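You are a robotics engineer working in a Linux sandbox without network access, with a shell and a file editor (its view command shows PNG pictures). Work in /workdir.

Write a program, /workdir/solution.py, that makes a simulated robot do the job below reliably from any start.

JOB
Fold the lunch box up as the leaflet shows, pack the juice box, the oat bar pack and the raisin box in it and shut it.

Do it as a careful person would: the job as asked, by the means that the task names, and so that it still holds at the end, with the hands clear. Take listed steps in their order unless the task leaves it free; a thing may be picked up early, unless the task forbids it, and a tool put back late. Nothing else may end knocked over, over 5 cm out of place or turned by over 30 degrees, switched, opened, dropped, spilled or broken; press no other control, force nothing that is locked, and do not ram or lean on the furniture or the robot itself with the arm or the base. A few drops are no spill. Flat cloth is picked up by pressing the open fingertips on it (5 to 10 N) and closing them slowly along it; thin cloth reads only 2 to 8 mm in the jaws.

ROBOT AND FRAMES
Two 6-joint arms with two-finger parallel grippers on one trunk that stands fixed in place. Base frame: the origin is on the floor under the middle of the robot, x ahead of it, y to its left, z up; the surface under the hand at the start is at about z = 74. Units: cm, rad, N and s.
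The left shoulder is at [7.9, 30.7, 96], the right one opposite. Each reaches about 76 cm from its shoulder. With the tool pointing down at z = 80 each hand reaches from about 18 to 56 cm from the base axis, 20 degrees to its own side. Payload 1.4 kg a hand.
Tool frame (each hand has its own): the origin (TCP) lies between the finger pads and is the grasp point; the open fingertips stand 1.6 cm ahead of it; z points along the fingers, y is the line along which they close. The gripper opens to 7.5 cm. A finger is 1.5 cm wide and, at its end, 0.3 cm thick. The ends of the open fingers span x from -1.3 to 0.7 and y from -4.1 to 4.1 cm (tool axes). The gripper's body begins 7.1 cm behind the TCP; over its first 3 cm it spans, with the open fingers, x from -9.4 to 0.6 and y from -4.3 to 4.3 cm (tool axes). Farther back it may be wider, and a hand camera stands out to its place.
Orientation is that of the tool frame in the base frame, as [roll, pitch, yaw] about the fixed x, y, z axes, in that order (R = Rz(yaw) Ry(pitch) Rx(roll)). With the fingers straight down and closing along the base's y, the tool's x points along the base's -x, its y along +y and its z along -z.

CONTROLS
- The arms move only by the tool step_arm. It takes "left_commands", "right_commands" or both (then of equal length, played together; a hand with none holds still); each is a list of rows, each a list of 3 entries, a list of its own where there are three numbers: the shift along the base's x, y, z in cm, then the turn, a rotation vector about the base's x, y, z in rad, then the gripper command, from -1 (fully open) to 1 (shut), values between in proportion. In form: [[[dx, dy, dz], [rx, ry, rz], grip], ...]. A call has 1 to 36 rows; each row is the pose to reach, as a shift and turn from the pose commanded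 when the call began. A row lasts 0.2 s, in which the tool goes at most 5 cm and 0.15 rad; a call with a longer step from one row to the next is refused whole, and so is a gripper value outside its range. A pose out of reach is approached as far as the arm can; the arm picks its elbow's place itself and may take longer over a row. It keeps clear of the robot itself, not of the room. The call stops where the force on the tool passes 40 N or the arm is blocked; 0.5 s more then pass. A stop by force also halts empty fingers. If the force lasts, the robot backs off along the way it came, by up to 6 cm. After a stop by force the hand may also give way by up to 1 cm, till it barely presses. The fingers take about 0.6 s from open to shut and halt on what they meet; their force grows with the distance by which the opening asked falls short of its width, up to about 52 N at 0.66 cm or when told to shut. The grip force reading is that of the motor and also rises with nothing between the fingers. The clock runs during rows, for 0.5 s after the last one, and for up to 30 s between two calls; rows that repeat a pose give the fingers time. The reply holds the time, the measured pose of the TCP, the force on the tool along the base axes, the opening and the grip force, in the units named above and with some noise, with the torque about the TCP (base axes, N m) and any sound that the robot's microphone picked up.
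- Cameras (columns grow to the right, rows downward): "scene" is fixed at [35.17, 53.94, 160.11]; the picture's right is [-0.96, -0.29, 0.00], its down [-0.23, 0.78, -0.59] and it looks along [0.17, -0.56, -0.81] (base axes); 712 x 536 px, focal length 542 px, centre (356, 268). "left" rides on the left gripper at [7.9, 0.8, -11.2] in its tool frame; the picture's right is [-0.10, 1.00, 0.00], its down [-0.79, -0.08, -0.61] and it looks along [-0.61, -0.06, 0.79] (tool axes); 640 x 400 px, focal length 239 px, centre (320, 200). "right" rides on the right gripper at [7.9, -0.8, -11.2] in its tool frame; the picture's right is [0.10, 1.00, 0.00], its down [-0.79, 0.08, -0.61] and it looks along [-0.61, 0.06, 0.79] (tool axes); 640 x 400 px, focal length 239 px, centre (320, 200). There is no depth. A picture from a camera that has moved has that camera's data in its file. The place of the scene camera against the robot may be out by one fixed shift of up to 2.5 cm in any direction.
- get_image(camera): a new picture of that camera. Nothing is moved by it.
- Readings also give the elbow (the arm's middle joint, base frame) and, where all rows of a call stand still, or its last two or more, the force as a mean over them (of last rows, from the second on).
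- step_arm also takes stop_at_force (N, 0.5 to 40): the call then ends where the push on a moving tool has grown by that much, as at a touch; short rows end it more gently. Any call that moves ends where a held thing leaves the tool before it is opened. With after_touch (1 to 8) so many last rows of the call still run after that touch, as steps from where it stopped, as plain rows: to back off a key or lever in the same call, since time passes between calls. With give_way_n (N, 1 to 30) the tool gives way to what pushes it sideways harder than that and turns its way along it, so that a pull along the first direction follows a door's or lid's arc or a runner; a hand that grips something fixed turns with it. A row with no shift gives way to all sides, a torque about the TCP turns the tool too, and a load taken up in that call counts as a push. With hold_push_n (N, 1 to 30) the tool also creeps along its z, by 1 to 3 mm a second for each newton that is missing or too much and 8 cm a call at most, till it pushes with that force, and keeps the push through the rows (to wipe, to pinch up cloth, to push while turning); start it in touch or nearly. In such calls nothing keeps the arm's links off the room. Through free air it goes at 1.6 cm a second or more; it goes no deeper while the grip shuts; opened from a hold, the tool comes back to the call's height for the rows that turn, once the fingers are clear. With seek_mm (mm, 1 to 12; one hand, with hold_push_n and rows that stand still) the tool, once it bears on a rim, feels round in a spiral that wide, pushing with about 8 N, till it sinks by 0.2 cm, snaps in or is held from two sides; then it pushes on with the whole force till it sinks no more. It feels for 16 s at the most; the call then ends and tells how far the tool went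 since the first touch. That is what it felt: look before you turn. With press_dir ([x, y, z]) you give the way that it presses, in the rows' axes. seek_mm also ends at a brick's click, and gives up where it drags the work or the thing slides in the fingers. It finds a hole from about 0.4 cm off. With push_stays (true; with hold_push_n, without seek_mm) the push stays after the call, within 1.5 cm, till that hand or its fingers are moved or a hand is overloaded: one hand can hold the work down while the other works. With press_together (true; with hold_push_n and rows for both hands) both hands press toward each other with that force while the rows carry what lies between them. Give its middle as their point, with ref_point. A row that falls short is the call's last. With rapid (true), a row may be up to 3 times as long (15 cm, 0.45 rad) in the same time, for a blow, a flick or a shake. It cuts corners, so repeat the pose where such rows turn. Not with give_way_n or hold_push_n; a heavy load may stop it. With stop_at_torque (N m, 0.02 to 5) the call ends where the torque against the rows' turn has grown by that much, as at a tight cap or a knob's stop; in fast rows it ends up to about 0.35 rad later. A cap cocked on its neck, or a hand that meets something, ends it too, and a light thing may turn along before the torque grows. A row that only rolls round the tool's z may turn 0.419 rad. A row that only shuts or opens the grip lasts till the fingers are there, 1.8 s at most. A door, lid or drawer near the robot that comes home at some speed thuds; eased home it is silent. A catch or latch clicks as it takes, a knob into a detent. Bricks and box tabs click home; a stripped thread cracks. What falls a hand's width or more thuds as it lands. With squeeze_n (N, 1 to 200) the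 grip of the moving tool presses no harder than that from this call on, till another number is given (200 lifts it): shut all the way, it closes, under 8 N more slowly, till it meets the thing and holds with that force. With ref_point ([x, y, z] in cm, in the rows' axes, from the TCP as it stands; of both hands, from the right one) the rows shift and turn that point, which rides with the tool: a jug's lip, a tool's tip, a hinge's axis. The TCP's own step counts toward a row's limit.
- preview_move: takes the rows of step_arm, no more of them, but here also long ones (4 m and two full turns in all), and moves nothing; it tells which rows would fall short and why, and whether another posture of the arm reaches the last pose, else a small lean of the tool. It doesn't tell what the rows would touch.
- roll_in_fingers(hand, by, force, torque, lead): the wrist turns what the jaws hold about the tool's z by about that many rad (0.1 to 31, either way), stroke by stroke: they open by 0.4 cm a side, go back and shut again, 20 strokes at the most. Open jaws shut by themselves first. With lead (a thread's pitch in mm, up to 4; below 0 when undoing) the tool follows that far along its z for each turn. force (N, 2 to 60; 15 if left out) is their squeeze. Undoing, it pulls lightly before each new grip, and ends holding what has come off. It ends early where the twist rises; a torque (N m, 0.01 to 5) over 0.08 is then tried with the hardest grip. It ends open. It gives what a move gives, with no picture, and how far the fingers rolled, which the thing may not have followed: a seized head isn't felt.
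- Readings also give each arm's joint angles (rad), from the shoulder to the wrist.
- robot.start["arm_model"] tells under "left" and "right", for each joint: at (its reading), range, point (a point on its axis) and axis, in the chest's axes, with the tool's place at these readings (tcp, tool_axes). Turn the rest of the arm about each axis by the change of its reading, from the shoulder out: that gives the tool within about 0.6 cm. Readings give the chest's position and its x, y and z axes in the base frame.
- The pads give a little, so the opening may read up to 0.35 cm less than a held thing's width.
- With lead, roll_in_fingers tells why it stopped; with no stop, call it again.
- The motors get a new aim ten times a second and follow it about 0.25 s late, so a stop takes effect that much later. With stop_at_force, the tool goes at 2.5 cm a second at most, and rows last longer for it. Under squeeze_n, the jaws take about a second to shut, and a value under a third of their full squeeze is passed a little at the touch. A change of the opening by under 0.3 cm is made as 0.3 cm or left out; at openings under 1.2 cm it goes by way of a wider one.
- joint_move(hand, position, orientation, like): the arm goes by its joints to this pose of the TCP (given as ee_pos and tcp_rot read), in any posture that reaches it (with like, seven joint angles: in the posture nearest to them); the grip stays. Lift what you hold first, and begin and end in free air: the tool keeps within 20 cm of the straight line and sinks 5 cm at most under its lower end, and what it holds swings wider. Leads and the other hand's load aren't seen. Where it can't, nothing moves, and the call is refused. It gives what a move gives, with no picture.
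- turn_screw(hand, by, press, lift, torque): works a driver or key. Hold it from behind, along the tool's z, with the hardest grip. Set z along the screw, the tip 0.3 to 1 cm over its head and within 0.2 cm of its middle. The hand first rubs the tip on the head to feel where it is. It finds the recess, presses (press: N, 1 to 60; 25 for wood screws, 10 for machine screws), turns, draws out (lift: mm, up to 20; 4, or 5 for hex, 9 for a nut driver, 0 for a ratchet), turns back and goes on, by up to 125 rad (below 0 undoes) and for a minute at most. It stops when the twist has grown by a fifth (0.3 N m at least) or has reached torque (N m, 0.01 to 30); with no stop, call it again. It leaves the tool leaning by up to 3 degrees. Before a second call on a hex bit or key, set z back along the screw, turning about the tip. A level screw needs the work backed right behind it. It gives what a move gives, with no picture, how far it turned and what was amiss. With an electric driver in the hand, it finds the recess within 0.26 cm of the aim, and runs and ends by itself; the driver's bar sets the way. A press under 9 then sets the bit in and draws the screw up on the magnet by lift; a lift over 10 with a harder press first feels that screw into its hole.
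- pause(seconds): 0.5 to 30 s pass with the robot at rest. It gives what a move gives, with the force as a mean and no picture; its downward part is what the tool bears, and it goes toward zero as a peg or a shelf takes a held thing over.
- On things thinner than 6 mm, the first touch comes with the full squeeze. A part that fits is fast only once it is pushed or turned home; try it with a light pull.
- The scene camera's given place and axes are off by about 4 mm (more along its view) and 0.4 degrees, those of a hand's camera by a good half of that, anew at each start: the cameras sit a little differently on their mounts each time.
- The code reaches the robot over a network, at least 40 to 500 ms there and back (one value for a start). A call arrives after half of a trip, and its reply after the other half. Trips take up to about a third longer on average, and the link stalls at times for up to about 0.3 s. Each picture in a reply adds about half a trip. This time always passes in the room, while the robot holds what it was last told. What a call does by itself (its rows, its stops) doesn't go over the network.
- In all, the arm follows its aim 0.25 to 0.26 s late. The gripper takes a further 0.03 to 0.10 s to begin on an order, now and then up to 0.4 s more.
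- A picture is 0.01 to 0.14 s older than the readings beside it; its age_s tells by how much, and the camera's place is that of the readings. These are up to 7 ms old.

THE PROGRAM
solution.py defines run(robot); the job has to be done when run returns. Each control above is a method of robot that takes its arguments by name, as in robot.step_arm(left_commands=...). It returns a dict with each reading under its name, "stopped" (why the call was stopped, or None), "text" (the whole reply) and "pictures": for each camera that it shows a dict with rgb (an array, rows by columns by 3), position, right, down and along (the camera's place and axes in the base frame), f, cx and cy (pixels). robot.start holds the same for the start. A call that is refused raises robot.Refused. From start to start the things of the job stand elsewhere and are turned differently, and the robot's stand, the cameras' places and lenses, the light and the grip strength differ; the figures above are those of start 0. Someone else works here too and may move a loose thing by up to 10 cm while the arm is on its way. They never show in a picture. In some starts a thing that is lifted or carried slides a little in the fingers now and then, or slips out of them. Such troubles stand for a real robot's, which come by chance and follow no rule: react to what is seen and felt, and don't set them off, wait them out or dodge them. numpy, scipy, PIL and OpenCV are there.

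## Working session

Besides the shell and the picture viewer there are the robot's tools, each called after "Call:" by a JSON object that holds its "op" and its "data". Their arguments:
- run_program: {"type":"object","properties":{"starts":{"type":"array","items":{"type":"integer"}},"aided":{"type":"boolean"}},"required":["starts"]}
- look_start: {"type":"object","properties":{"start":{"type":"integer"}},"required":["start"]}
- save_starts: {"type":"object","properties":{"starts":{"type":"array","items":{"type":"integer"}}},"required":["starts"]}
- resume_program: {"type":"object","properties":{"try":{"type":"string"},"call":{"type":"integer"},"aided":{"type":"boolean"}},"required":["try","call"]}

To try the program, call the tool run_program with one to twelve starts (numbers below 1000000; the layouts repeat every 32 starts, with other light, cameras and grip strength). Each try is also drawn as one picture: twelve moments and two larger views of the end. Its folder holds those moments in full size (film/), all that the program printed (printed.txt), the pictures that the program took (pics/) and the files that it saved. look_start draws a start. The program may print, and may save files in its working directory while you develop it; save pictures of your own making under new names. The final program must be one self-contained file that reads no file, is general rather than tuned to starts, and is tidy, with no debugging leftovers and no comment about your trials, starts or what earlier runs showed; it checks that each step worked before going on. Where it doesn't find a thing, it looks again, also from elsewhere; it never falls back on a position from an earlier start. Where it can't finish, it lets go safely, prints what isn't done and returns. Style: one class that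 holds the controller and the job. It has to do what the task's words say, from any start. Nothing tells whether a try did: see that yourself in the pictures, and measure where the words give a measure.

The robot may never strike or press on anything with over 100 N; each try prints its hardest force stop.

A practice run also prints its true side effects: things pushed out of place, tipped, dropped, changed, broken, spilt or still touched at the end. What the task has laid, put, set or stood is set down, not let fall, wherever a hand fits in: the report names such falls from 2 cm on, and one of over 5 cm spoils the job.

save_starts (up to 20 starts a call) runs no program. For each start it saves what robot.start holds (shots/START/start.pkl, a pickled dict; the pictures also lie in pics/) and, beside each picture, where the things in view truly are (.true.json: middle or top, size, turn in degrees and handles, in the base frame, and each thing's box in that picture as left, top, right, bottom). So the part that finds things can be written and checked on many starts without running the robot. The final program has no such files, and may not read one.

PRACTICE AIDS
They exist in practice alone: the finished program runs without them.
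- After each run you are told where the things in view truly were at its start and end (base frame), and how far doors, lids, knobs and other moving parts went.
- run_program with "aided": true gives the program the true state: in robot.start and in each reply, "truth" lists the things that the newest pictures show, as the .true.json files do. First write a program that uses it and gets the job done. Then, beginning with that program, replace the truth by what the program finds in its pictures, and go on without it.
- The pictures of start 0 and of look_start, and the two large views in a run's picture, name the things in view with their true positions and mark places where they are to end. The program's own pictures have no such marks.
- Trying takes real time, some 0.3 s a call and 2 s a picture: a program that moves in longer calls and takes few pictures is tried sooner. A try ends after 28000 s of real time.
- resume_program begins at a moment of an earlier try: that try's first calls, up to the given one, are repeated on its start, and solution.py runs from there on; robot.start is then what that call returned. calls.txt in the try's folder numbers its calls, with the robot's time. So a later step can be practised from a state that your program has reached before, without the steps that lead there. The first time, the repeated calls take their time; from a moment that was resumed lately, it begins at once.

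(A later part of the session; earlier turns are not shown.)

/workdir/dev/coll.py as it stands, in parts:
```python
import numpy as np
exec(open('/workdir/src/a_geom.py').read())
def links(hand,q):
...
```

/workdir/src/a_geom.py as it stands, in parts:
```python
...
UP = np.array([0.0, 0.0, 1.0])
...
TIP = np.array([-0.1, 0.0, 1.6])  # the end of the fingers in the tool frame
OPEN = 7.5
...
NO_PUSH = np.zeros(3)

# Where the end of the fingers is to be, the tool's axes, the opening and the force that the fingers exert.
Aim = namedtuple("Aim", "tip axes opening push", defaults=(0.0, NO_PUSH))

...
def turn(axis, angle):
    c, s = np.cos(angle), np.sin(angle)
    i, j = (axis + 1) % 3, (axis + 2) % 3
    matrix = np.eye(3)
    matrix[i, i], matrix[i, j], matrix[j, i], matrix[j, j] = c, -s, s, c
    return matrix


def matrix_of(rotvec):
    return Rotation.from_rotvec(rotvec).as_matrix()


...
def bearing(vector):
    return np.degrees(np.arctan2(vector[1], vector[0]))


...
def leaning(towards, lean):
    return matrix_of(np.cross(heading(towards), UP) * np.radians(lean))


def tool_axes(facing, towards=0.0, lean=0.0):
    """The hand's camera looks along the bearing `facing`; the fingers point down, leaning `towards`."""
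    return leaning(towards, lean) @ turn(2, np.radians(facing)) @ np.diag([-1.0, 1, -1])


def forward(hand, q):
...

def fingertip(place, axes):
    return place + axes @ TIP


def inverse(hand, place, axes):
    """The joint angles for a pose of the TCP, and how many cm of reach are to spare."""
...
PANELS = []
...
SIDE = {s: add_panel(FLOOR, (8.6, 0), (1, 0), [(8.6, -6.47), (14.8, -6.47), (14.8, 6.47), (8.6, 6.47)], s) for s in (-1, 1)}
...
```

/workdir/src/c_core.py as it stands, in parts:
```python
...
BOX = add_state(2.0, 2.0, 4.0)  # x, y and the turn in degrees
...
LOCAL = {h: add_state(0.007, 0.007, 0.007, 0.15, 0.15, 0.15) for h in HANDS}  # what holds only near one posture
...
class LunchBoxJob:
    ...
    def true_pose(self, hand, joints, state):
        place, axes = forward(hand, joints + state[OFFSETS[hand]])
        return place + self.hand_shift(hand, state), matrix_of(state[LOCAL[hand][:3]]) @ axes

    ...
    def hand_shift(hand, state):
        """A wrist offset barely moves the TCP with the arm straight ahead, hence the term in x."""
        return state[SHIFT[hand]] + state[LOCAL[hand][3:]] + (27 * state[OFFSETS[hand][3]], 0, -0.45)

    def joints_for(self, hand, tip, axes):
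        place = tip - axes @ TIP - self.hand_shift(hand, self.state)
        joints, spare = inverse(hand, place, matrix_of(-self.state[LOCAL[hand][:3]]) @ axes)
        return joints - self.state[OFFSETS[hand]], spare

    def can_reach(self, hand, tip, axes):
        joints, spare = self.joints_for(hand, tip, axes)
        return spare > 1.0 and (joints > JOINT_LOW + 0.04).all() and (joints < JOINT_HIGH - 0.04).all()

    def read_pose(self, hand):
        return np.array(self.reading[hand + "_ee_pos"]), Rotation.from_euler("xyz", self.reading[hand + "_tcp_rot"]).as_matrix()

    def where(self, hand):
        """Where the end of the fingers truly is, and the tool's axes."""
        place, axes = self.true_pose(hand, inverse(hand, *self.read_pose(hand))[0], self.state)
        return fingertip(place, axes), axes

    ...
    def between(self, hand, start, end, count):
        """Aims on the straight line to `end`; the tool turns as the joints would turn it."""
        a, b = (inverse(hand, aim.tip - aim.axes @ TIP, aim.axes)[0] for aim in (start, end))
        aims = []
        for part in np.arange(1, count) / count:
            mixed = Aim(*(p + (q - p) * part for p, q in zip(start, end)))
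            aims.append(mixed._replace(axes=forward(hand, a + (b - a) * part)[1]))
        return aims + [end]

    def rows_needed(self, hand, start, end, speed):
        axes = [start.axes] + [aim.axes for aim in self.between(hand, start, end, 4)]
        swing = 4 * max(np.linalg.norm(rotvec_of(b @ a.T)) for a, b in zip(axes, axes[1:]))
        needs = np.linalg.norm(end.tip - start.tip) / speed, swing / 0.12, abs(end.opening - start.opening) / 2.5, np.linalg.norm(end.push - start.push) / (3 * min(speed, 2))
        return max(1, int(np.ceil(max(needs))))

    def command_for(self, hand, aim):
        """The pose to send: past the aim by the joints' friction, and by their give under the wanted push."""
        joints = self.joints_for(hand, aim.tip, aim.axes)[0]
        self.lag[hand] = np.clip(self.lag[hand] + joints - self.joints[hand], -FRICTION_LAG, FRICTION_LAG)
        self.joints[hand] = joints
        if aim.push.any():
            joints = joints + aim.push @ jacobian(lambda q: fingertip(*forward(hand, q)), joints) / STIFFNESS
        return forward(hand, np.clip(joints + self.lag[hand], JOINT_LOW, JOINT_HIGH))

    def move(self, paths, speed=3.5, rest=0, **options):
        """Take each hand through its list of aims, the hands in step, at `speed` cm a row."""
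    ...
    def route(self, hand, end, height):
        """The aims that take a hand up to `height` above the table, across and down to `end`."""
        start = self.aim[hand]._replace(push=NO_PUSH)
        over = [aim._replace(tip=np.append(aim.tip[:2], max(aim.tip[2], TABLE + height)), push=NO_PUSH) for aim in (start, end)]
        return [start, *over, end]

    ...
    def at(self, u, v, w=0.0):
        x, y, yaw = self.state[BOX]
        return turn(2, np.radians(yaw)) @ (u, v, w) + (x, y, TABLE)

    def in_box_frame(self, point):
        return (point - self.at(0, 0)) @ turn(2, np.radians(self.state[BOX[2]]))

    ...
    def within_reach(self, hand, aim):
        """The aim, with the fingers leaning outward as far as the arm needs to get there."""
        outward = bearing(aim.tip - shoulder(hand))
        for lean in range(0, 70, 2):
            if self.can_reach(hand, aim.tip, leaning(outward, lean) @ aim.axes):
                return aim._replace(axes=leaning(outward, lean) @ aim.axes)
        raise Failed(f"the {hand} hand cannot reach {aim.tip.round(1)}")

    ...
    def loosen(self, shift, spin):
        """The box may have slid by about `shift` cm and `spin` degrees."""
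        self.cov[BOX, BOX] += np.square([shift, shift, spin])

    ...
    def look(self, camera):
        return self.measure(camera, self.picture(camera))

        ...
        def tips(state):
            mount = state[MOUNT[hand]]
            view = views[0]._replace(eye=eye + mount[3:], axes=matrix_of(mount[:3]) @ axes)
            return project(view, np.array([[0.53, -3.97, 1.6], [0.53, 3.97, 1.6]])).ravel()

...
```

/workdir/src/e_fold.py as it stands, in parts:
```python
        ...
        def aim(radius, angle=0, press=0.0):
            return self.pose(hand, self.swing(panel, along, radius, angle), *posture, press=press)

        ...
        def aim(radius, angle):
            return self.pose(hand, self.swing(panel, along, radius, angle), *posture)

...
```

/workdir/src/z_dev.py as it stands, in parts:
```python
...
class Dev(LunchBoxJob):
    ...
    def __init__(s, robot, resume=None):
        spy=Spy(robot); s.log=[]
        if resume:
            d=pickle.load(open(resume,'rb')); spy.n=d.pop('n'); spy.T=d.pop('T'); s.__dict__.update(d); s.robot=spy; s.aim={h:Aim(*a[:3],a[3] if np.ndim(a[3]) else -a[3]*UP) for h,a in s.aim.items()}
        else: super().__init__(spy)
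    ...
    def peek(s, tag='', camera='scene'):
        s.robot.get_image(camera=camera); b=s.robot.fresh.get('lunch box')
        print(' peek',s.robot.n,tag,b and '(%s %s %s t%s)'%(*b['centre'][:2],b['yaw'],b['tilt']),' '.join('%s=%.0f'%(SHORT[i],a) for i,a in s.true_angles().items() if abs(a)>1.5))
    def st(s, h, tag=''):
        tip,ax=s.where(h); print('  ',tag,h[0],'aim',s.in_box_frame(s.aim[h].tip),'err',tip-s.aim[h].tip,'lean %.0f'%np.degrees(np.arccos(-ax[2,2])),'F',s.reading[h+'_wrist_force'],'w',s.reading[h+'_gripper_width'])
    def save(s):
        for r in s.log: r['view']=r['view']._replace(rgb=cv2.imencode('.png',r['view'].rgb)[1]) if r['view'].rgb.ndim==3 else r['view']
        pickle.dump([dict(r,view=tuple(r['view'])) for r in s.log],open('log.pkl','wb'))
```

View /workdir/start0/pics/000_scene.png

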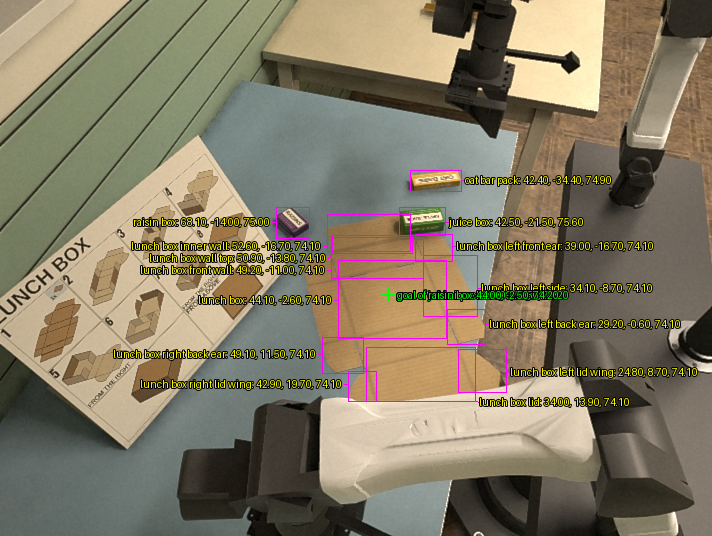

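```bash
cd /workdir; ls runs; ls runs/019*; cat runs/019*/printed.txt; cat shots/22/pics/000_scene.true.json | head -c 5000; python3 -c "
import pickle;p=pickle.load(open('dev/poses.pkl','rb'));import numpy as np
for k,v in (p.items() if isinstance(p,dict) else enumerate(p)): print(k,np.round(v[:2],0),round(np.degrees(v[2])),end=' | ')"
```

```text
003_start6
004_start6
005_start6
006_start17
007_start17
008_start17
009_start17
010_start6
011_start6
012_start22
012_start6
013_start22
014_start22
015_start22
016_start22
017_start22
018_start22
019_start22
calls.txt
film
film.png
log.pkl
pics
printed.txt
solution.py
7.5 2 | -0.43 -0.14 YES -0.09 | -0.55 -0.17 YES -0.28 | -0.76 -0.15 no -0.58 | -0.85 -0.15 no -0.51
7.5 4 | -0.73 -0.07 no -1.65 | -0.88 -0.11 no -0.54 | -1.02 -0.10 no -0.88 | -0.83 -0.13 no -0.81
7.5 6 | -0.65 -0.07 no -1.97 | -1.11 -0.04 no -0.81 | -1.29 -0.05 no -0.97 | -0.26 -0.20 no -2.85
7.5 9 | -0.90 -0.00 no -2.06 | -1.33 0.04 no -3.15 | -1.41 0.04 no -1.09 | -0.31 -0.17 no -3.21
0 -10 | -0.55 -0.10 no -1.96 | -1.08 -0.13 no -1.09 | -1.56 -0.17 no -4.54 | -0.69 -0.20 no -3.16
0 0 | -0.96 -0.11 no -2.13 | -1.55 -0.09 no -1.21 | -1.67 -0.13 no -4.23 | -0.84 -0.22 no -2.99
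0 8 | -1.59 -0.08 no -1.97 | -1.71 -0.07 no -2.96 | -1.77 -0.06 no -1.49 | -0.90 -0.11 no -3.47
 peek 118  (36.7 17.5 19.0 t0) 
{"time_s": 0.0, "things": [{"name": "lunch box", "centre": [38.9, 14.1, 74.1], "size": [17.2, 13.4, 0.2], "yaw": 13.0, "tilt": 0, "foot_top_z": [74.0, 74.2], "box": [303, 272, 397, 334]}, {"name": "juice box", "centre": [52.2, -18.5, 75.5], "size": [8.5, 4.2, 3.0], "yaw": -35.0, "tilt": 0, "foot_top_z": [74.0, 77.0], "box": [296, 164, 331, 198]}, {"name": "lunch box inside", "top": [38.9, 14.2, 74.2], "size": [14.6, 10.1], "yaw": 13.0}, {"name": "oat bar pack", "centre": [36.4, -24.3, 74.9], "size": [10.5, 3.2, 1.8], "yaw": -127.0, "tilt": 0, "foot_top_z": [74.0, 75.8], "box": [387, 163, 405, 172]}, {"name": "raisin box", "centre": [22.9, -16.9, 75.0], "size": [6.0, 4.0, 2.0], "yaw": 37.0, "tilt": 0, "foot_top_z": [74.0, 76.0], "box": [424, 187, 456, 212]}, {"name": "lunch box left side", "centre": [27.5, 11.4, 74.1], "moves": "turns", "axis": [-0.22, 0.97, 0.0], "pivot": [30.5, 12.1, 74.1], "now": -0.0, "shut_open": [90.0, 0.0], "box": [389, 271, 429, 327]}, {"name": "lunch box left front ear", "centre": [29.6, 2.3, 74.1], "handles": [[31.3, 0.3, 74.1]], "moves": "turns", "axis": [-0.97, -0.22, 0.0], "pivot": [28.9, 5.1, 74.1], "now": -0.0, "shut_open": [90.0, 0.0], "box": [387, 250, 418, 273]}, {"name": "lunch box left back ear", "centre": [25.4, 20.6, 74.1], "handles": [[26.1, 23.1, 74.1]], "moves": "turns", "axis": [0.97, 0.22, 0.0], "pivot": [26.0, 17.7, 74.1], "now": 0.0, "shut_open": [90.0, 0.0], "box": [397, 325, 432, 355]}, {"name": "lunch box front wall", "centre": [41.1, 4.5, 74.1], "moves": "turns", "axis": [-0.97, -0.22, 0.0], "pivot": [40.4, 7.5, 74.1], "now": -0.0, "shut_open": [90.0, 0.0], "box": [303, 249, 389, 277]}, {"name": "lunch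 box back wall", "centre": [36.7, 23.6, 74.1], "moves": "turns", "axis": [0.97, 0.22, 0.0], "pivot": [37.4, 20.6, 74.1], "now": -0.0, "shut_open": [90.0, 0.0], "box": [303, 328, 401, 364]}, {"name": "lunch box wall top", "centre": [41.9, 1.2, 74.1], "moves": "turns", "axis": [-0.97, -0.22, 0.0], "pivot": [41.8, 1.5, 74.1], "now": -0.0, "shut_open": [90.0, 0.0], "box": [304, 248, 384, 254]}, {"name": "lunch box inner wall", "centre": [42.6, -2.0, 74.1], "handles": [[43.1, -4.2, 74.1]], "moves": "turns", "axis": [-0.97, -0.22, 0.0], "pivot": [41.9, 1.0, 74.1], "now": -0.0, "shut_open": [90.0, 0.0], "box": [304, 228, 384, 252]}, {"name": "lunch box right side", "centre": [50.3, 16.7, 74.1], "moves": "turns", "axis": [0.22, -0.97, 0.0], "pivot": [47.3, 16.0, 74.1], "now": -0.0, "shut_open": [90.0, 0.0], "box": [270, 278, 303, 334]}, {"name": "lunch box left lid wing", "centre": [24.2, 30.8, 74.1], "handles": [[21.5, 31.9, 74.1]], "moves": "turns", "axis": [-0.22, 0.97, 0.0], "pivot": [26.5, 31.0, 74.1], "now": 0.0, "shut_open": [90.0, 0.0], "box": [399, 360, 439, 424]}, {"name": "lunch box lid", "centre": [34.6, 32.8, 74.1], "moves": "turns", "axis": [0.97, 0.22, 0.0], "pivot": [36.0, 26.6, 74.1], "now": 0.0, "shut_open": [90.0, 0.0], "box": [305, 358, 409, 434]}, {"name": "lunch box right front ear", "centre": [52.4, 7.5, 74.1], "handles": [[52.5, 5.2, 74.1]], "moves": "turns", "axis": [-0.97, -0.22, 0.0], "pivot": [51.8, 10.4, 74.1], "now": -0.0, "shut_open": [90.0, 0.0], "box": [273, 256, 302, 280]}]}0 [44. -3.] 31 | 1 [48. 16.] -6 | 2 [49. 13.] 26 | 3 [42. 22.] -172 | 4 [40. 25.] -41 | 5 [47.  8.] 130 | 6 [38. 10.] -1 | 7 [49. 16.] 2 | 8 [51. 15.] 3 | 9 [46. 17.] 59 | 10 [50. 19.] -22 | 11 [40. 26.] 46 | 12 [47. 32.] 39 | 13 [34. 17.] -15 | 14 [41. 27.] -4 | 15 [43. 18.]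 -17 | 16 [47. 12.] 17 | 17 [50.  3.] 108 | 18 [48. 25.] -17 | 19 [34. 15.] 175 | 20 [48.  8.] 19 | 21 [49.  9.] -7 | 22 [39. 14.] 13 | 23 [50. 23.] 179 | 24 [43. 17.] -11 | 25 [38. 31.] 5 | 26 [49. 14.] -23 | 27 [40. 15.] -16 | 28 [42.  1.] 22 | 29 [51. 19.] 144 | 30 [34. 10.] 7 | 31 [33.  7.] -21 | 
```

```bash
cd /workdir; python3 - <<'E'
import re
p='src/a_geom.py'; s=open(p).read()
s=s.replace('''# Where the end of the fingers is to be, the tool's axes, the opening and the force that the fingers exert.
Aim = namedtuple("Aim", "tip axes opening push", defaults=(0.0, NO_PUSH))''','''# Where the tip is to be, the tool's axes, the opening asked for and the force that the tip exerts.
# The tip is the point level with the fingers' ends that lies `offset` along the tool's y.
Aim = namedtuple("Aim", "tip axes opening push offset", defaults=(0.0, NO_PUSH, 0.0))''')
s=s.replace('''def fingertip(place, axes):
    return place + axes @ TIP
''','''def fingertip(place, axes, offset=0.0):
    return place + axes @ (TIP + (0, offset, 0))


def tcp_of(aim):
    return aim.tip - fingertip(0, aim.axes, aim.offset)
''')
open(p,'w').write(s)
p='src/c_core.py'; s=open(p).read()
s=s.replace('''    def joints_for(self, hand, tip, axes):
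        place = tip - axes @ TIP - self.hand_shift(hand, self.state)
        joints, spare = inverse(hand, place, matrix_of(-self.state[LOCAL[hand][:3]]) @ axes)''','''    def joints_for(self, hand, aim):
        place = tcp_of(aim) - self.hand_shift(hand, self.state)
        joints, spare = inverse(hand, place, matrix_of(-self.state[LOCAL[hand][:3]]) @ aim.axes)''')
s=s.replace('''    def can_reach(self, hand, tip, axes):
        joints, spare = self.joints_for(hand, tip, axes)''','''    def can_reach(self, hand, aim):
        joints, spare = self.joints_for(hand, aim)''')
s=s.replace('''    def where(self, hand):
        """Where the end of the fingers truly is, and the tool's axes."""
        place, axes = self.true_pose(hand, inverse(hand, *self.read_pose(hand))[0], self.state)
        return fingertip(place, axes), axes''','''    def where(self, hand, offset=0.0):
        """Where the tip truly is, and the tool's axes."""
        place, axes = self.true_pose(hand, inverse(hand, *self.read_pose(hand))[0], self.state)
        return fingertip(place, axes, offset), axes''')
s=s.replace("(inverse(hand, aim.tip - aim.axes @ TIP, aim.axes)[0] for aim in (start, end))","(inverse(hand, tcp_of(aim), aim.axes)[0] for aim in (start, end))")
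s=s.replace("needs = np.linalg.norm(end.tip - start.tip) / speed,","needs = np.linalg.norm(tcp_of(end) - tcp_of(start)) / speed,")
s=s.replace("joints = self.joints_for(hand, aim.tip, aim.axes)[0]","joints = self.joints_for(hand, aim)[0]")
s=s.replace("fingertip(*forward(hand, q)), joints)","fingertip(*forward(hand, q), aim.offset), joints)")
s=s.replace('''            if self.can_reach(hand, aim.tip, leaning(outward, lean) @ aim.axes):
                return aim._replace(axes=leaning(outward, lean) @ aim.axes)''','''            leant = aim._replace(axes=leaning(outward, lean) @ aim.axes)
            if self.can_reach(hand, leant):
                return leant''')
open(p,'w').write(s)
p='src/z_dev.py'; s=open(p).read()
s=s.replace("Aim(*a[:3],a[3] if np.ndim(a[3]) else -a[3]*UP)","Aim(*a[:3],a[3] if np.ndim(a[3]) else -a[3]*UP,*a[4:])")
s=s.replace("tip,ax=s.where(h);","tip,ax=s.where(h,s.aim[h].offset);")
open(p,'w').write(s)
E
cat > dev/f3.py <<'E'
def span(j,hand,panel,along,facing,out,up,tilt,finger,opening=OPEN,push=(0,0),width=None):
    """finger +1 outer / -1 inner; out, up relative to the hinge; tilt>0: fingers point outward."""
    _,hinge,outward,_=PANELS[panel]; yaw=j.state[BOX[2]]; R=turn(2,np.radians(yaw))
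    o=R@np.append(outward,0)
    tip=j.at(*(hinge+along*np.abs(outward[::-1])+out*outward),up)
    axes=tool_axes(facing+yaw,bearing(o),tilt)
    return Aim(tip,axes,opening,push[0]*o+push[1]*UP,finger*np.sign(axes[:,1]@o)*(opening if width is None else width)/2)
def run(robot):
    j=Dev(robot,'/workdir/runs/013_start22/ck_cal.pkl'); j.use_truth=True
    try:
        h='left'
        A=lambda *a,**k: span(j,h,SIDE[1],0,-90,*a,**k)
        j.move({h:j.route(h,A(7.2,5,-3,1),10)},rest=2); j.look(h)
        print([ (t,j.can_reach(h,A(7.2,0,t,1))) for t in (-10,-5,-3,0,10)])
        for sq,N,top in ((6,12,9),(10,16,9),(4,12,9),(6,12,35)):
            j.move({h:[A(7.2,1,-4,1)]})
            j.move({h:[A(7.2,-.1,-4,1,push=(0,-1)),A(5.2,-.1,-4,1,push=(0,-1))]},speed=.5,rest=1); j.st(h,'slid')
            r=j.in_box_frame(j.where(h,j.aim[h].offset)[0])[0]-8.6
            j.move({h:[A(r,0,-4,1,push=(0,-1)),A(r-3.75,0.07,-1.5,0,push=(0,-N))]},speed=.5,rest=1); j.st(h,'pressed')
            j.move({h:[A(r-3.75,0.07,-1.5,0,push=(0,-N),opening=0)]},rest=4,squeeze_n=sq); j.st(h,'squeezed')
            w=j.reading[h+'_gripper_width']
            j.move({h:[A(r-7.5,.15,t,-1,push=(0,-N),opening=0,width=w) for t in np.arange(0,top+1,3)]},speed=.5,rest=1); j.st(h,'rolled'); j.peek('',h)
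            j.move({h:[A(r-7.5,.15,0,-1,push=(0,-3),opening=OPEN),A(7.2,5,-3,1)]},rest=2,squeeze_n=200); j.loosen(.5,1.5); j.look(h)
    finally: j.save()
E
./mk f3
```

```text
(no output)
```

Call:
{"op": "resume_program", "data": {"try": "013_start22", "call": 20, "aided": true}}

```text
start 22: the program ran to its end; ended at 171 s after 34 calls; force stops 0; side effects: none; picture: runs/020_start22/film.png
truly, at the start (base frame, cm): lunch box middle [38.9, 14.1, 74.1], turned 13.0 degrees; juice box middle [52.2, -18.5, 75.5], turned -35.0 degrees; lunch box inside top [38.9, 14.2, 74.2], turned 13.0 degrees; oat bar pack middle [36.4, -24.3, 74.9], turned -127.0 degrees; raisin box middle [22.9, -16.9, 75.0], turned 37.0 degrees; lunch box left side middle [27.5, 11.4, 74.1], turned to -0.0 degrees (shut 90.0, open 0.0); lunch box left front ear middle [29.6, 2.3, 74.1], turned to -0.0 degrees (shut 90.0, open 0.0); lunch box left back ear middle [25.4, 20.6, 74.1], turned to 0.0 degrees (shut 90.0, open 0.0); lunch box front wall middle [41.1, 4.5, 74.1], turned to -0.0 degrees (shut 90.0, open 0.0); lunch box back wall middle [36.7, 23.6, 74.1], turned to -0.0 degrees (shut 90.0, open 0.0); lunch box wall top middle [41.9, 1.2, 74.1], turned to -0.0 degrees (shut 90.0, open 0.0); lunch box inner wall middle [42.6, -2.0, 74.1], turned to -0.0 degrees (shut 90.0, open 0.0); lunch box right side middle [50.3, 16.7, 74.1], turned to -0.0 degrees (shut 90.0, open 0.0); lunch box left lid wing middle [24.2, 30.8, 74.1], turned to 0.0 degrees (shut 90.0, open 0.0); lunch box lid middle [34.6, 32.8, 74.1], turned to 0.0 degrees (shut 90.0, open 0.0); lunch box right front ear middle [52.4, 7.5, 74.1], turned to -0.0 degrees (shut 90.0, open 0.0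)
truly, at the end (base frame, cm): lunch box middle [37.2, 14.0, 74.1], turned 12.0 degrees; juice box middle [52.2, -18.5, 75.5], turned -35.0 degrees; lunch box inside top [37.1, 14.1, 74.2], turned 12.0 degrees; oat bar pack middle [36.4, -24.3, 74.9], turned -127.0 degrees; raisin box middle [22.9, -16.9, 75.0], turned 37.0 degrees; lunch box right side middle [48.6, 16.4, 74.1], turned to 0.2 degrees (shut 90.0, open 0.0); lunch box right back ear middle [46.7, 25.6, 74.1], turned to 0.6 degrees (shut 90.0, open 0.0); lunch box right front ear middle [50.5, 7.1, 74.1], turned to 0.2 degrees (shut 90.0, open 0.0); lunch box back wall middle [35.2, 23.6, 74.1], turned to 0.0 degrees (shut 90.0, open 0.0); lunch box front wall middle [39.1, 4.4, 74.1], turned to 0.0 degrees (shut 90.0, open 0.0); lunch box wall top middle [39.8, 1.1, 74.1], turned to -0.0 degrees (shut 90.0, open 0.0); lunch box right lid wing middle [43.6, 35.4, 74.1], turned to 0.2 degrees (shut 90.0, open 0.0); leaflet middle [72.2, 16.8, 87.3], turned -100.0 degrees; lunch box inner wall middle [40.5, -2.1, 74.1], turned to -0.0 degrees (shut 90.0, open 0.0); lunch box lid middle [33.3, 32.9, 74.1], turned to -0.0 degrees (shut 90.0, open 0.0); lunch box left side middle [25.7, 11.7, 74.1], turned to -0.0 degrees (shut 90.0, open 0.0)
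truly, parts that move: lunch box left side turns from 90 (shut) to 0 (open) degrees: -0 at the start, -0 to -0 on the way, -0 at the end; lunch box left front ear turns from 90 (shut) to 0 (open) degrees: -0 at the start, -0 to 0.2 on the way, 0.2 at the end; lunch box left back ear turns from 90 (shut) to 0 (open) degrees: 0 at the start, 0 to 0.2 on the way, 0.2 at the end; lunch box front wall turns from 90 (shut) to 0 (open) degrees: -0 at the start, -0 to 0.1 on the way, 0 at the end; lunch box back wall turns from 90 (shut) to 0 (open) degrees: -0 at the start, -0 to 0.1 on the way, 0 at the end; lunch box wall top turns from 90 (shut) to 0 (open) degrees: -0 at the start, -0.1 to -0 on the way, -0 at the end; lunch box inner wall turns from 90 (shut) to 0 (open) degrees: -0 at the start, -0.1 to -0 on the way, -0 at the end; lunch box right side turns from 90 (shut) to 0 (open) degrees: -0 at the start, -0 to 12.7 on the way, 0.2 at the end
 look 22 l 141/164 box [39.  14.1 13.1] (38.9 14.1 13.0 t0) 
[(-10, np.True_), (-5, np.True_), (-3, np.True_), (0, np.True_), (10, np.True_)]
   slid l aim [13.8 -0.  -0.1] err [ 0.69 -0.11 -0.01] lean 3 F [2.9, -0.2, 0.0] w 7.51
   pressed l aim [10.7  -0.    0.07] err [-0.1  -0.1  -0.36] lean 1 F [3.6, -0.6, 11.3] w 7.49
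   squeezed l aim [10.7  -0.    0.07] err [-0.08 -0.08 -0.36] lean 1 F [2.4, -0.8, 10.5] w 7.31
   rolled l aim [6.95 0.   0.15] err [-0.   -0.09 -0.28] lean 9 F [3.4, -0.7, 9.7] w 7.25
 peek 28  (38.6 14.1 13.0 t0) S+=13
 look 30 l 139/161 box [38.7 14.2 13. ] (38.6 14.1 13.0 t0) 
   slid l aim [13.8  0.  -0.1] err [ 0.66 -0.02 -0.03] lean 3 F [2.0, 0.5, -0.1] w 7.51
   pressed l aim [10.69  0.    0.07] err [-0.07 -0.18 -0.48] lean 2 F [3.7, -1.5, 15.0] w 7.49
   squeezed l aim [10.69  0.    0.07] err [-0.07 -0.21 -0.47] lean 2 F [2.2, -0.7, 13.0] w 7.31
   rolled l aim [ 6.94 -0.    0.15] err [ 0.03 -0.26 -0.39] lean 9 F [2.2, -0.5, 14.2] w 7.0
 peek 36  (38.3 14.1 12.0 t0) S+=12
 look 38 l 139/159 box [38.4 14.2 12.7] (38.2 14.1 12.0 t0) 
   slid l aim [13.8  0.  -0.1] err [ 0.62 -0.05  0.01] lean 3 F [3.0, -0.2, 0.7] w 7.51
   pressed l aim [10.64 -0.    0.07] err [-0.15 -0.09 -0.34] lean 2 F [6.6, -1.6, 9.2] w 7.49
   squeezed l aim [10.64 -0.    0.07] err [-0.13 -0.03 -0.33] lean 1 F [3.4, 0.4, 10.0] w 7.25
   rolled l aim [ 6.89 -0.    0.15] err [-0.33 -0.03 -0.44] lean 9 F [-4.2, 1.4, 6.2] w 5.09
 peek 44  (38.4 14.1 13.0 t0) 
 look 46 l 127/152 box [38.2 14.2 12.3] (38.1 14.1 12.0 t0) 
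   slid l aim [13.8  0.  -0.1] err [ 0.6  -0.11 -0.01] lean 3 F [2.2, 0.4, 0.5] w 7.51
   pressed l aim [10.61  0.    0.07] err [-0.06 -0.06 -0.35] lean 2 F [3.0, -1.7, 12.2] w 7.49
   squeezed l aim [10.61  0.    0.07] err [-0.04 -0.12 -0.34] lean 1 F [1.3, -0.4, 10.5] w 6.95
   rolled l aim [6.86 0.   0.15] err [-0.77 -0.35 -1.02] lean 31 F [4.0, -2.2, 5.9] w 3.38
 peek 52  (37.5 14.0 12.0 t0) 
 look 54 l 126/147 box [37.4 14.2 12. ] (37.2 14.0 12.0 t0)
```

```bash
cd /workdir; python3 - <<'E'
s=open('dev/f3.py').read()
s=s[:s.index('def run')]
open('dev/span.py','w').write(s)
s+='''def run(robot):
    j=Dev(robot,'/workdir/runs/013_start22/ck_cal.pkl'); j.use_truth=True; j.quiet=True
    try:
        h='left'; k=0
        for tilt,N in ((-1.5,12),(-2.5,12),(-3.5,12),(-2.5,7),(-2.5,17),(-.5,12)):
          for s in (1,-1):
            A=lambda *a,**k: span(j,h,SIDE[s],0,-90,*a,**k)
            j.move({h:j.route(h,A(7.2,5,-3,1),5)},rest=2); j.loosen(1,3); j.look(h); r=6.2; out=[]
            for sq in (5,7,10,14):
                j.move({h:[A(r+.9,1,-4,1)]})
                j.move({h:[A(r+.9,-.1,-4,1,push=(0,-1)),A(r-1.1,-.1,-4,1,push=(0,-1))]},speed=.5,rest=1)
                r=s*j.in_box_frame(j.where(h,j.aim[h].offset)[0])[0]-8.6
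                j.move({h:[A(r-.3,0,-4,1,push=(0,-1)),A(r-3.85,0.07,tilt,0,push=(0,-N))]},speed=.5)
                j.move({h:[A(r-3.85,0.07,tilt,0,push=(0,-N),opening=0)]},rest=4,squeeze_n=sq)
                w=j.reading[h+'_gripper_width']
                j.move({h:[A(r-7.5,.15,t,-1,push=(0,-N),opening=0,width=w) for t in (tilt,0,2,4,6)]},speed=.5,rest=1)
                w2=j.reading[h+'_gripper_width']
                out.append('| %.2f %.2f %s'%(w,w2,'Y' if w2>6.3 else 'n'))
                j.move({h:[A(r-7.5,.15,0,-1,push=(0,-3),opening=OPEN),A(r,1.5,-3,1)]},squeeze_n=200)
            print(tilt,N,s,*out)
        j.peek()
    finally: j.save()
'''
open('dev/f3.py','w').write(s)
E
./mk f3
```

```text
(no output)
```

Call:
{"op": "resume_program", "data": {"try": "013_start22", "call": 20, "aided": true}}

```text
start 22: the program ran to its end; ended at 1069 s after 313 calls; force stops 0; side effects: none; picture: runs/021_start22/film.png
truly, at the start (base frame, cm): lunch box middle [38.9, 14.1, 74.1], turned 13.0 degrees; juice box middle [52.2, -18.5, 75.5], turned -35.0 degrees; lunch box inside top [38.9, 14.2, 74.2], turned 13.0 degrees; oat bar pack middle [36.4, -24.3, 74.9], turned -127.0 degrees; raisin box middle [22.9, -16.9, 75.0], turned 37.0 degrees; lunch box left side middle [27.5, 11.4, 74.1], turned to -0.0 degrees (shut 90.0, open 0.0); lunch box left front ear middle [29.6, 2.3, 74.1], turned to -0.0 degrees (shut 90.0, open 0.0); lunch box left back ear middle [25.4, 20.6, 74.1], turned to 0.0 degrees (shut 90.0, open 0.0); lunch box front wall middle [41.1, 4.5, 74.1], turned to -0.0 degrees (shut 90.0, open 0.0); lunch box back wall middle [36.7, 23.6, 74.1], turned to -0.0 degrees (shut 90.0, open 0.0); lunch box wall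 top middle [41.9, 1.2, 74.1], turned to -0.0 degrees (shut 90.0, open 0.0); lunch box inner wall middle [42.6, -2.0, 74.1], turned to -0.0 degrees (shut 90.0, open 0.0); lunch box right side middle [50.3, 16.7, 74.1], turned to -0.0 degrees (shut 90.0, open 0.0); lunch box left lid wing middle [24.2, 30.8, 74.1], turned to 0.0 degrees (shut 90.0, open 0.0); lunch box lid middle [34.6, 32.8, 74.1], turned to 0.0 degrees (shut 90.0, open 0.0); lunch box right front ear middle [52.4, 7.5, 74.1], turned to -0.0 degrees (shut 90.0, open 0.0)
truly, at the end (base frame, cm): lunch box middle [38.7, 35.0, 74.1], turned 12.0 degrees; juice box middle [52.2, -18.5, 75.5], turned -35.0 degrees; lunch box inside top [38.7, 35.1, 74.2], turned 12.0 degrees; oat bar pack middle [36.4, -24.3, 74.9], turned -127.0 degrees; raisin box middle [22.9, -16.9, 75.0], turned 37.0 degrees; lunch box left front ear middle [29.2, 23.4, 74.1], turned to 0.0 degrees (shut 90.0, open 0.0); lunch box inner wall middle [42.1, 18.9, 74.1], turned to -0.0 degrees (shut 90.0, open 0.0); lunch box wall top middle [41.4, 22.1, 74.1], turned to 0.0 degrees (shut 90.0, open 0.0); lunch box front wall middle [40.7, 25.4, 74.1], turned to 0.0 degrees (shut 90.0, open 0.0); lunch box left side middle [27.2, 32.6, 74.1], turned to 0.3 degrees (shut 90.0, open 0.0); lunch box right front ear middle [52.1, 28.2, 74.1], turned to 0.2 degrees (shut 90.0, open 0.0); lunch box left back ear middle [25.4, 41.9, 74.1], turned to 0.0 degrees (shut 90.0, open 0.0); lunch box right side middle [50.2, 37.4, 74.1], turned to 0.0 degrees (shut 90.0, open 0.0); lunch box back wall middle [36.7, 44.6, 74.1], turned to -0.0 degrees (shut 90.0, open 0.0); lunch box right back ear middle [48.2, 46.6, 74.1], turned to 0.0 degrees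 (shut 90.0, open 0.0); lunch box left lid wing middle [24.4, 52.1, 74.1], turned to 0.6 degrees (shut 90.0, open 0.0)
truly, parts that move: lunch box left side turns from 90 (shut) to 0 (open) degrees: -0 at the start, -0 to 12.2 on the way, 0.3 at the end; lunch box left front ear turns from 90 (shut) to 0 (open) degrees: -0 at the start, -0.5 to 0.5 on the way, 0 at the end; lunch box left back ear turns from 90 (shut) to 0 (open) degrees: 0 at the start, 0 to 0.5 on the way, 0 at the end; lunch box front wall turns from 90 (shut) to 0 (open) degrees: -0 at the start, -0.2 to 0.3 on the way, 0 at the end; lunch box back wall turns from 90 (shut) to 0 (open) degrees: -0 at the start, -0.3 to 0.1 on the way, -0 at the end; lunch box wall top turns from 90 (shut) to 0 (open) degrees: -0 at the start, -0.2 to 1 on the way, 0 at the end; lunch box inner wall turns from 90 (shut) to 0 (open) degrees: -0 at the start, -0.1 to 0.2 on the way, -0 at the end; lunch box right side turns from 90 (shut) to 0 (open) degrees: -0 at the start, -0.2 to 10.7 on the way, 0 at the end
-1.5 12 1 | 6.21 3.89 n | 5.85 5.85 n | 4.82 4.82 n | 0.00 0.00 n
 look 48 l 55/162 BAD [39.  14.1 12.8] (31.3 12.6 9.0 t0) 
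-1.5 12 -1 | 0.00 0.00 n | 0.00 0.00 n | 5.71 5.71 n | 0.00 0.00 n
 look 74 l 40/192 BAD [39.  14.1 12.8] (43.6 19.2 19.0 t0) 
-2.5 12 1 | 0.00 0.00 n | 5.35 5.35 n | 4.73 2.45 n | 0.00 0.00 n
 look 100 l 34/146 BAD [39.  14.1 12.8] (29.7 17.8 6.0 t0) 
-2.5 12 -1 | 0.00 0.00 n | 0.00 0.00 n | 6.05 6.03 n | 4.91 4.88 n
 look 126 l 34/153 BAD [39.  14.1 12.8] (40.0 23.2 15.0 t0) 
-3.5 12 1 | 0.00 0.00 n | 2.54 0.00 n | 1.73 0.00 n | 0.02 0.02 n
 look 152 l 26/138 BAD [39.  14.1 12.8] (29.1 22.2 5.0 t0) 
-3.5 12 -1 | 0.00 0.00 n | 0.00 0.00 n | 0.00 0.00 n | 0.00 0.00 n
 look 178 l 21/176 BAD [39.  14.1 12.8] (39.0 27.5 7.0 t0) 
-2.5 7 1 | 0.00 0.00 n | 0.00 0.00 n | 0.00 0.00 n | 0.00 0.00 n
 look 204 l 18/128 BAD [39.  14.1 12.8] (31.1 28.7 -5.0 t0) 
-2.5 7 -1 | 0.00 0.00 n | 0.00 0.00 n | 0.02 0.00 n | 0.00 0.00 n
 look 230 l 9/173 BAD [39.  14.1 12.8] (37.3 34.3 10.0 t0) 
-2.5 17 1 | 4.88 1.94 n | 2.83 0.00 n | 3.65 1.24 n | 4.70 2.23 n
 look 256 l 1/137 BAD [39.  14.1 12.8] (38.4 34.4 11.0 t0) 
-2.5 17 -1 | 6.53 3.76 n | 5.98 1.80 n | 0.00 0.00 n | 0.00 0.00 n
 look 282 l 11/170 BAD [39.  14.1 12.8] (37.7 34.5 9.0 t0) 
-0.5 12 1 | 3.08 0.40 n | 4.61 2.54 n | 0.00 0.00 n | 0.00 0.00 n
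 look 308 l 1/128 BAD [39.  14.1 12.8] (38.7 35.0 12.0 t0) 
-0.5 12 -1 | 3.82 1.06 n | 0.00 0.00 n | 0.00 0.00 n | 0.00 0.00 n
 peek 333  (38.7 35.0 12.0 t0)
```

```bash
cd /workdir; cat dev/coll.py; cat dev/opt2.py
```

```text
import numpy as np
exec(open('/workdir/src/a_geom.py').read())
def links(hand,q):
    s=SIGN[hand];R=turn(2,-s*q[0]);p=shoulder(hand)+2*R[:,0];out=[p]
    for a,l in((q[1],(0,0,26.4)),(q[2]-np.pi/2,(24.5,0,6)),(q[3],(7.4,0,0))):
        R=R@turn(1,a);p=p+R@l;out.append(p)
    return out,R
def spheres(hand,aim,part='all'):
    tip,A,op=aim[:3];p=tip-A@TIP;q,_=inverse(hand,p,A);L,R4=links(hand,q);S=[]
    for h,fl,th in((.3,-.9,.3),(1,-1.7,.42),(2,-2.7,.6),(3,-3.7,.9),(4,-4.8,1.3),(5,-6.5,1.8),(6,-9.4,2.4)):
        for sg in(-1,1):
            for x in np.linspace(.3,fl+.2,2+int(-fl)):
                f=(x-fl)/(.5-fl)
                for y in(.15,max(.15,th*(.35+.65*f)-.2)): S.append([x,sg*(op/2+y),1.6-h,.2])
    for x in np.linspace(-8.4,-.4,5):
        for y in(-3.5,0,3.5):
            for h in(8.7,10.7):S.append([x,y,1.6-h,1.])
    for h in(12,14,16):S.append([-4.4,0,1.6-h,3.3])
    for x in(0,2,4,6):S.append([x,0,-12,1.2])
    S.append([8.2,0,-12,1.9])
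    S=np.array(S,float);S[:,:3]=S[:,:3]@A.T+p
    E=[[*(L[3]+R4[:,2]*d),3.4] for d in(-3,0,3.6)]+[[*(L[2]+(L[3]-L[2])*f),4.] for f in(0,.5)]+[[*(L[1]+(L[2]-L[1])*f),3.8] for f in np.linspace(0,1,8)]+[[*(L[0]+(L[1]-L[0])*f),4.] for f in np.linspace(0,1,6)]
    return np.vstack([S,E])
def gap(a,b,which=False):
    D=np.linalg.norm(a[:,None,:3]-b[None,:,:3],axis=2)-a[:,None,3]-b[None,:,3]
    if which: i,j=np.unravel_index(D.argmin(),D.shape);return D.min(),i-len(a),j-len(b)
    return D.min()
def reachable(hand,tip,A):
    q,sp=inverse(hand,tip-A@TIP,A);return sp>1 and(q>JOINT_LOW+.08).all() and(q<JOINT_HIGH-.08).all()
def pose(hand,box,spot,facing,towards=0,lean=0,op=0):
    tip=turn(2,np.radians(box[2]))@spot+(box[0],box[1],TABLE);A=tool_axes(facing+box[2],towards+box[2],lean);o=bearing(tip-shoulder(hand))
    for l in range(0,70,2):
        if reachable(hand,tip,leaning(o,l)@A):return Aim(tip,leaning(o,l)@A,op,l)
    return None
def card_gap(S,box,angles,panels):
    T,sh=panel_frames(np.array(angles,float));P=(S[:,:3]-(box[0],box[1],TABLE))@turn(2,np.radians(box[2]));out=[]
    for i in panels:
        p=(P-sh[i])@T[i];b=PANEL_BOUNDS[i];e=np.maximum(0,-(p[:,:2]@b[:,:2].T+b[:,2]).min(1));out.append((np.hypot(e,p[:,2])-S[:,3]).min())
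    return np.array(out)
if __name__=='__main__':
    box=(39,11.8,8.2)
    L=spheres('left',pose('left',box,(3,4,.25),-25,-65,30))
    for u,w in((-12.5,2),(-11,3.9),(-10,4.4),(-8,4.7),(-5.3,3.1)):print(u,gap(L,spheres('right',pose('right',box,(u,-3,w),90)),True))
    L=spheres('left',pose('left',box,(-4,4,.25),-25,-65,30))
    for u,w in((10,4.4),(8,4.7),(5.3,3.1)):print(u,gap(L,spheres('right',pose('right',box,(u,-3,w),90)),True))
from opt import *
EARP=[(2.8,5.2,4.1),(0,5,2.4),(-3.8,2.6,2.2),(-4.2,1,2.2),(-3.8,-1,1.6),(-1.8,-3.2,.2)]
for t,work,y in((1,'left',18),(-1,'right',3)):
  for s in(1,-1):
    path=[((s*(8.6+(a+b)/2),t*(6.47+e),3.8),-90*t,-90*t,30,b-a) for a,e,b in EARP]
    search('ear%d %d'%(s,t),work,path,[(35,y,0),(42,y,0)],[{SIDE[1]:90,SIDE[-1]:90}],(-2*s,-4*s,0),(-5*t,-2*t),top=3,tows=(45,70,90,110))
path=[((0,v,w),0,90,l,o) for v,w,l,o in((-21,0,0,0),(-6,11,0,0),(-6.5,6,20,7.5),(-6.5,2,0,7.5))]
search('front','right',path,[(35,3,0),(42,3,0)],[{SIDE[1]:90,SIDE[-1]:90,EAR[1,1]:90,EAR[-1,1]:90}],(-3,0,3),(3,5),top=6,tows=(45,70,90,110))
for s in(1,-1):
    path=[(swing(WING[s],21.5,r,a),-90,-90,20) for r,a in((7.5,0),(4.3,60),(4.3,100),(4.3,175))]
    search('wing%d'%s,'left',path,[(35 if s>0 else 37,3,0),(42,3,0)],[{WING[s]:a,WING[-s]:90*(s<0)+.1,SIDE[1]:90,SIDE[-1]:90,EAR[1,1]:90,EAR[-1,1]:90} for a in(100,175)],(-2*s,-4*s,0),(14.5,),top=3)
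path=[(swing(FLAP,0,r,a),0,-90,l) for r,a,l in((7.5,0,0),(4.3,60,0),(4.3,100,10),(4.3,175,15))]
search('flap','left',path,[(35,3,0),(42,3,0)],[{WING[1]:100,WING[-1]:100,SIDE[1]:90,SIDE[-1]:90,EAR[1,1]:90,EAR[-1,1]:90}],(-3,0,3),(14.5,),top=3)
```

```bash
cd /workdir; python3 - <<'E'
import cv2,numpy as np
ims=[cv2.resize(cv2.imread(f'shots/{k}/pics/000_scene.png'),None,fx=.42,fy=.42,interpolation=cv2.INTER_AREA) for k in range(32)]
for k,i in enumerate(ims): cv2.putText(i,str(k),(3,14),0,.5,(0,255,255),1)
ims+= [ims[0]*0]*4
cv2.imwrite('dev/v.png',np.vstack([np.hstack(ims[r*6:r*6+6]) for r in range(6)]))
E
```

```text
(no output)
```

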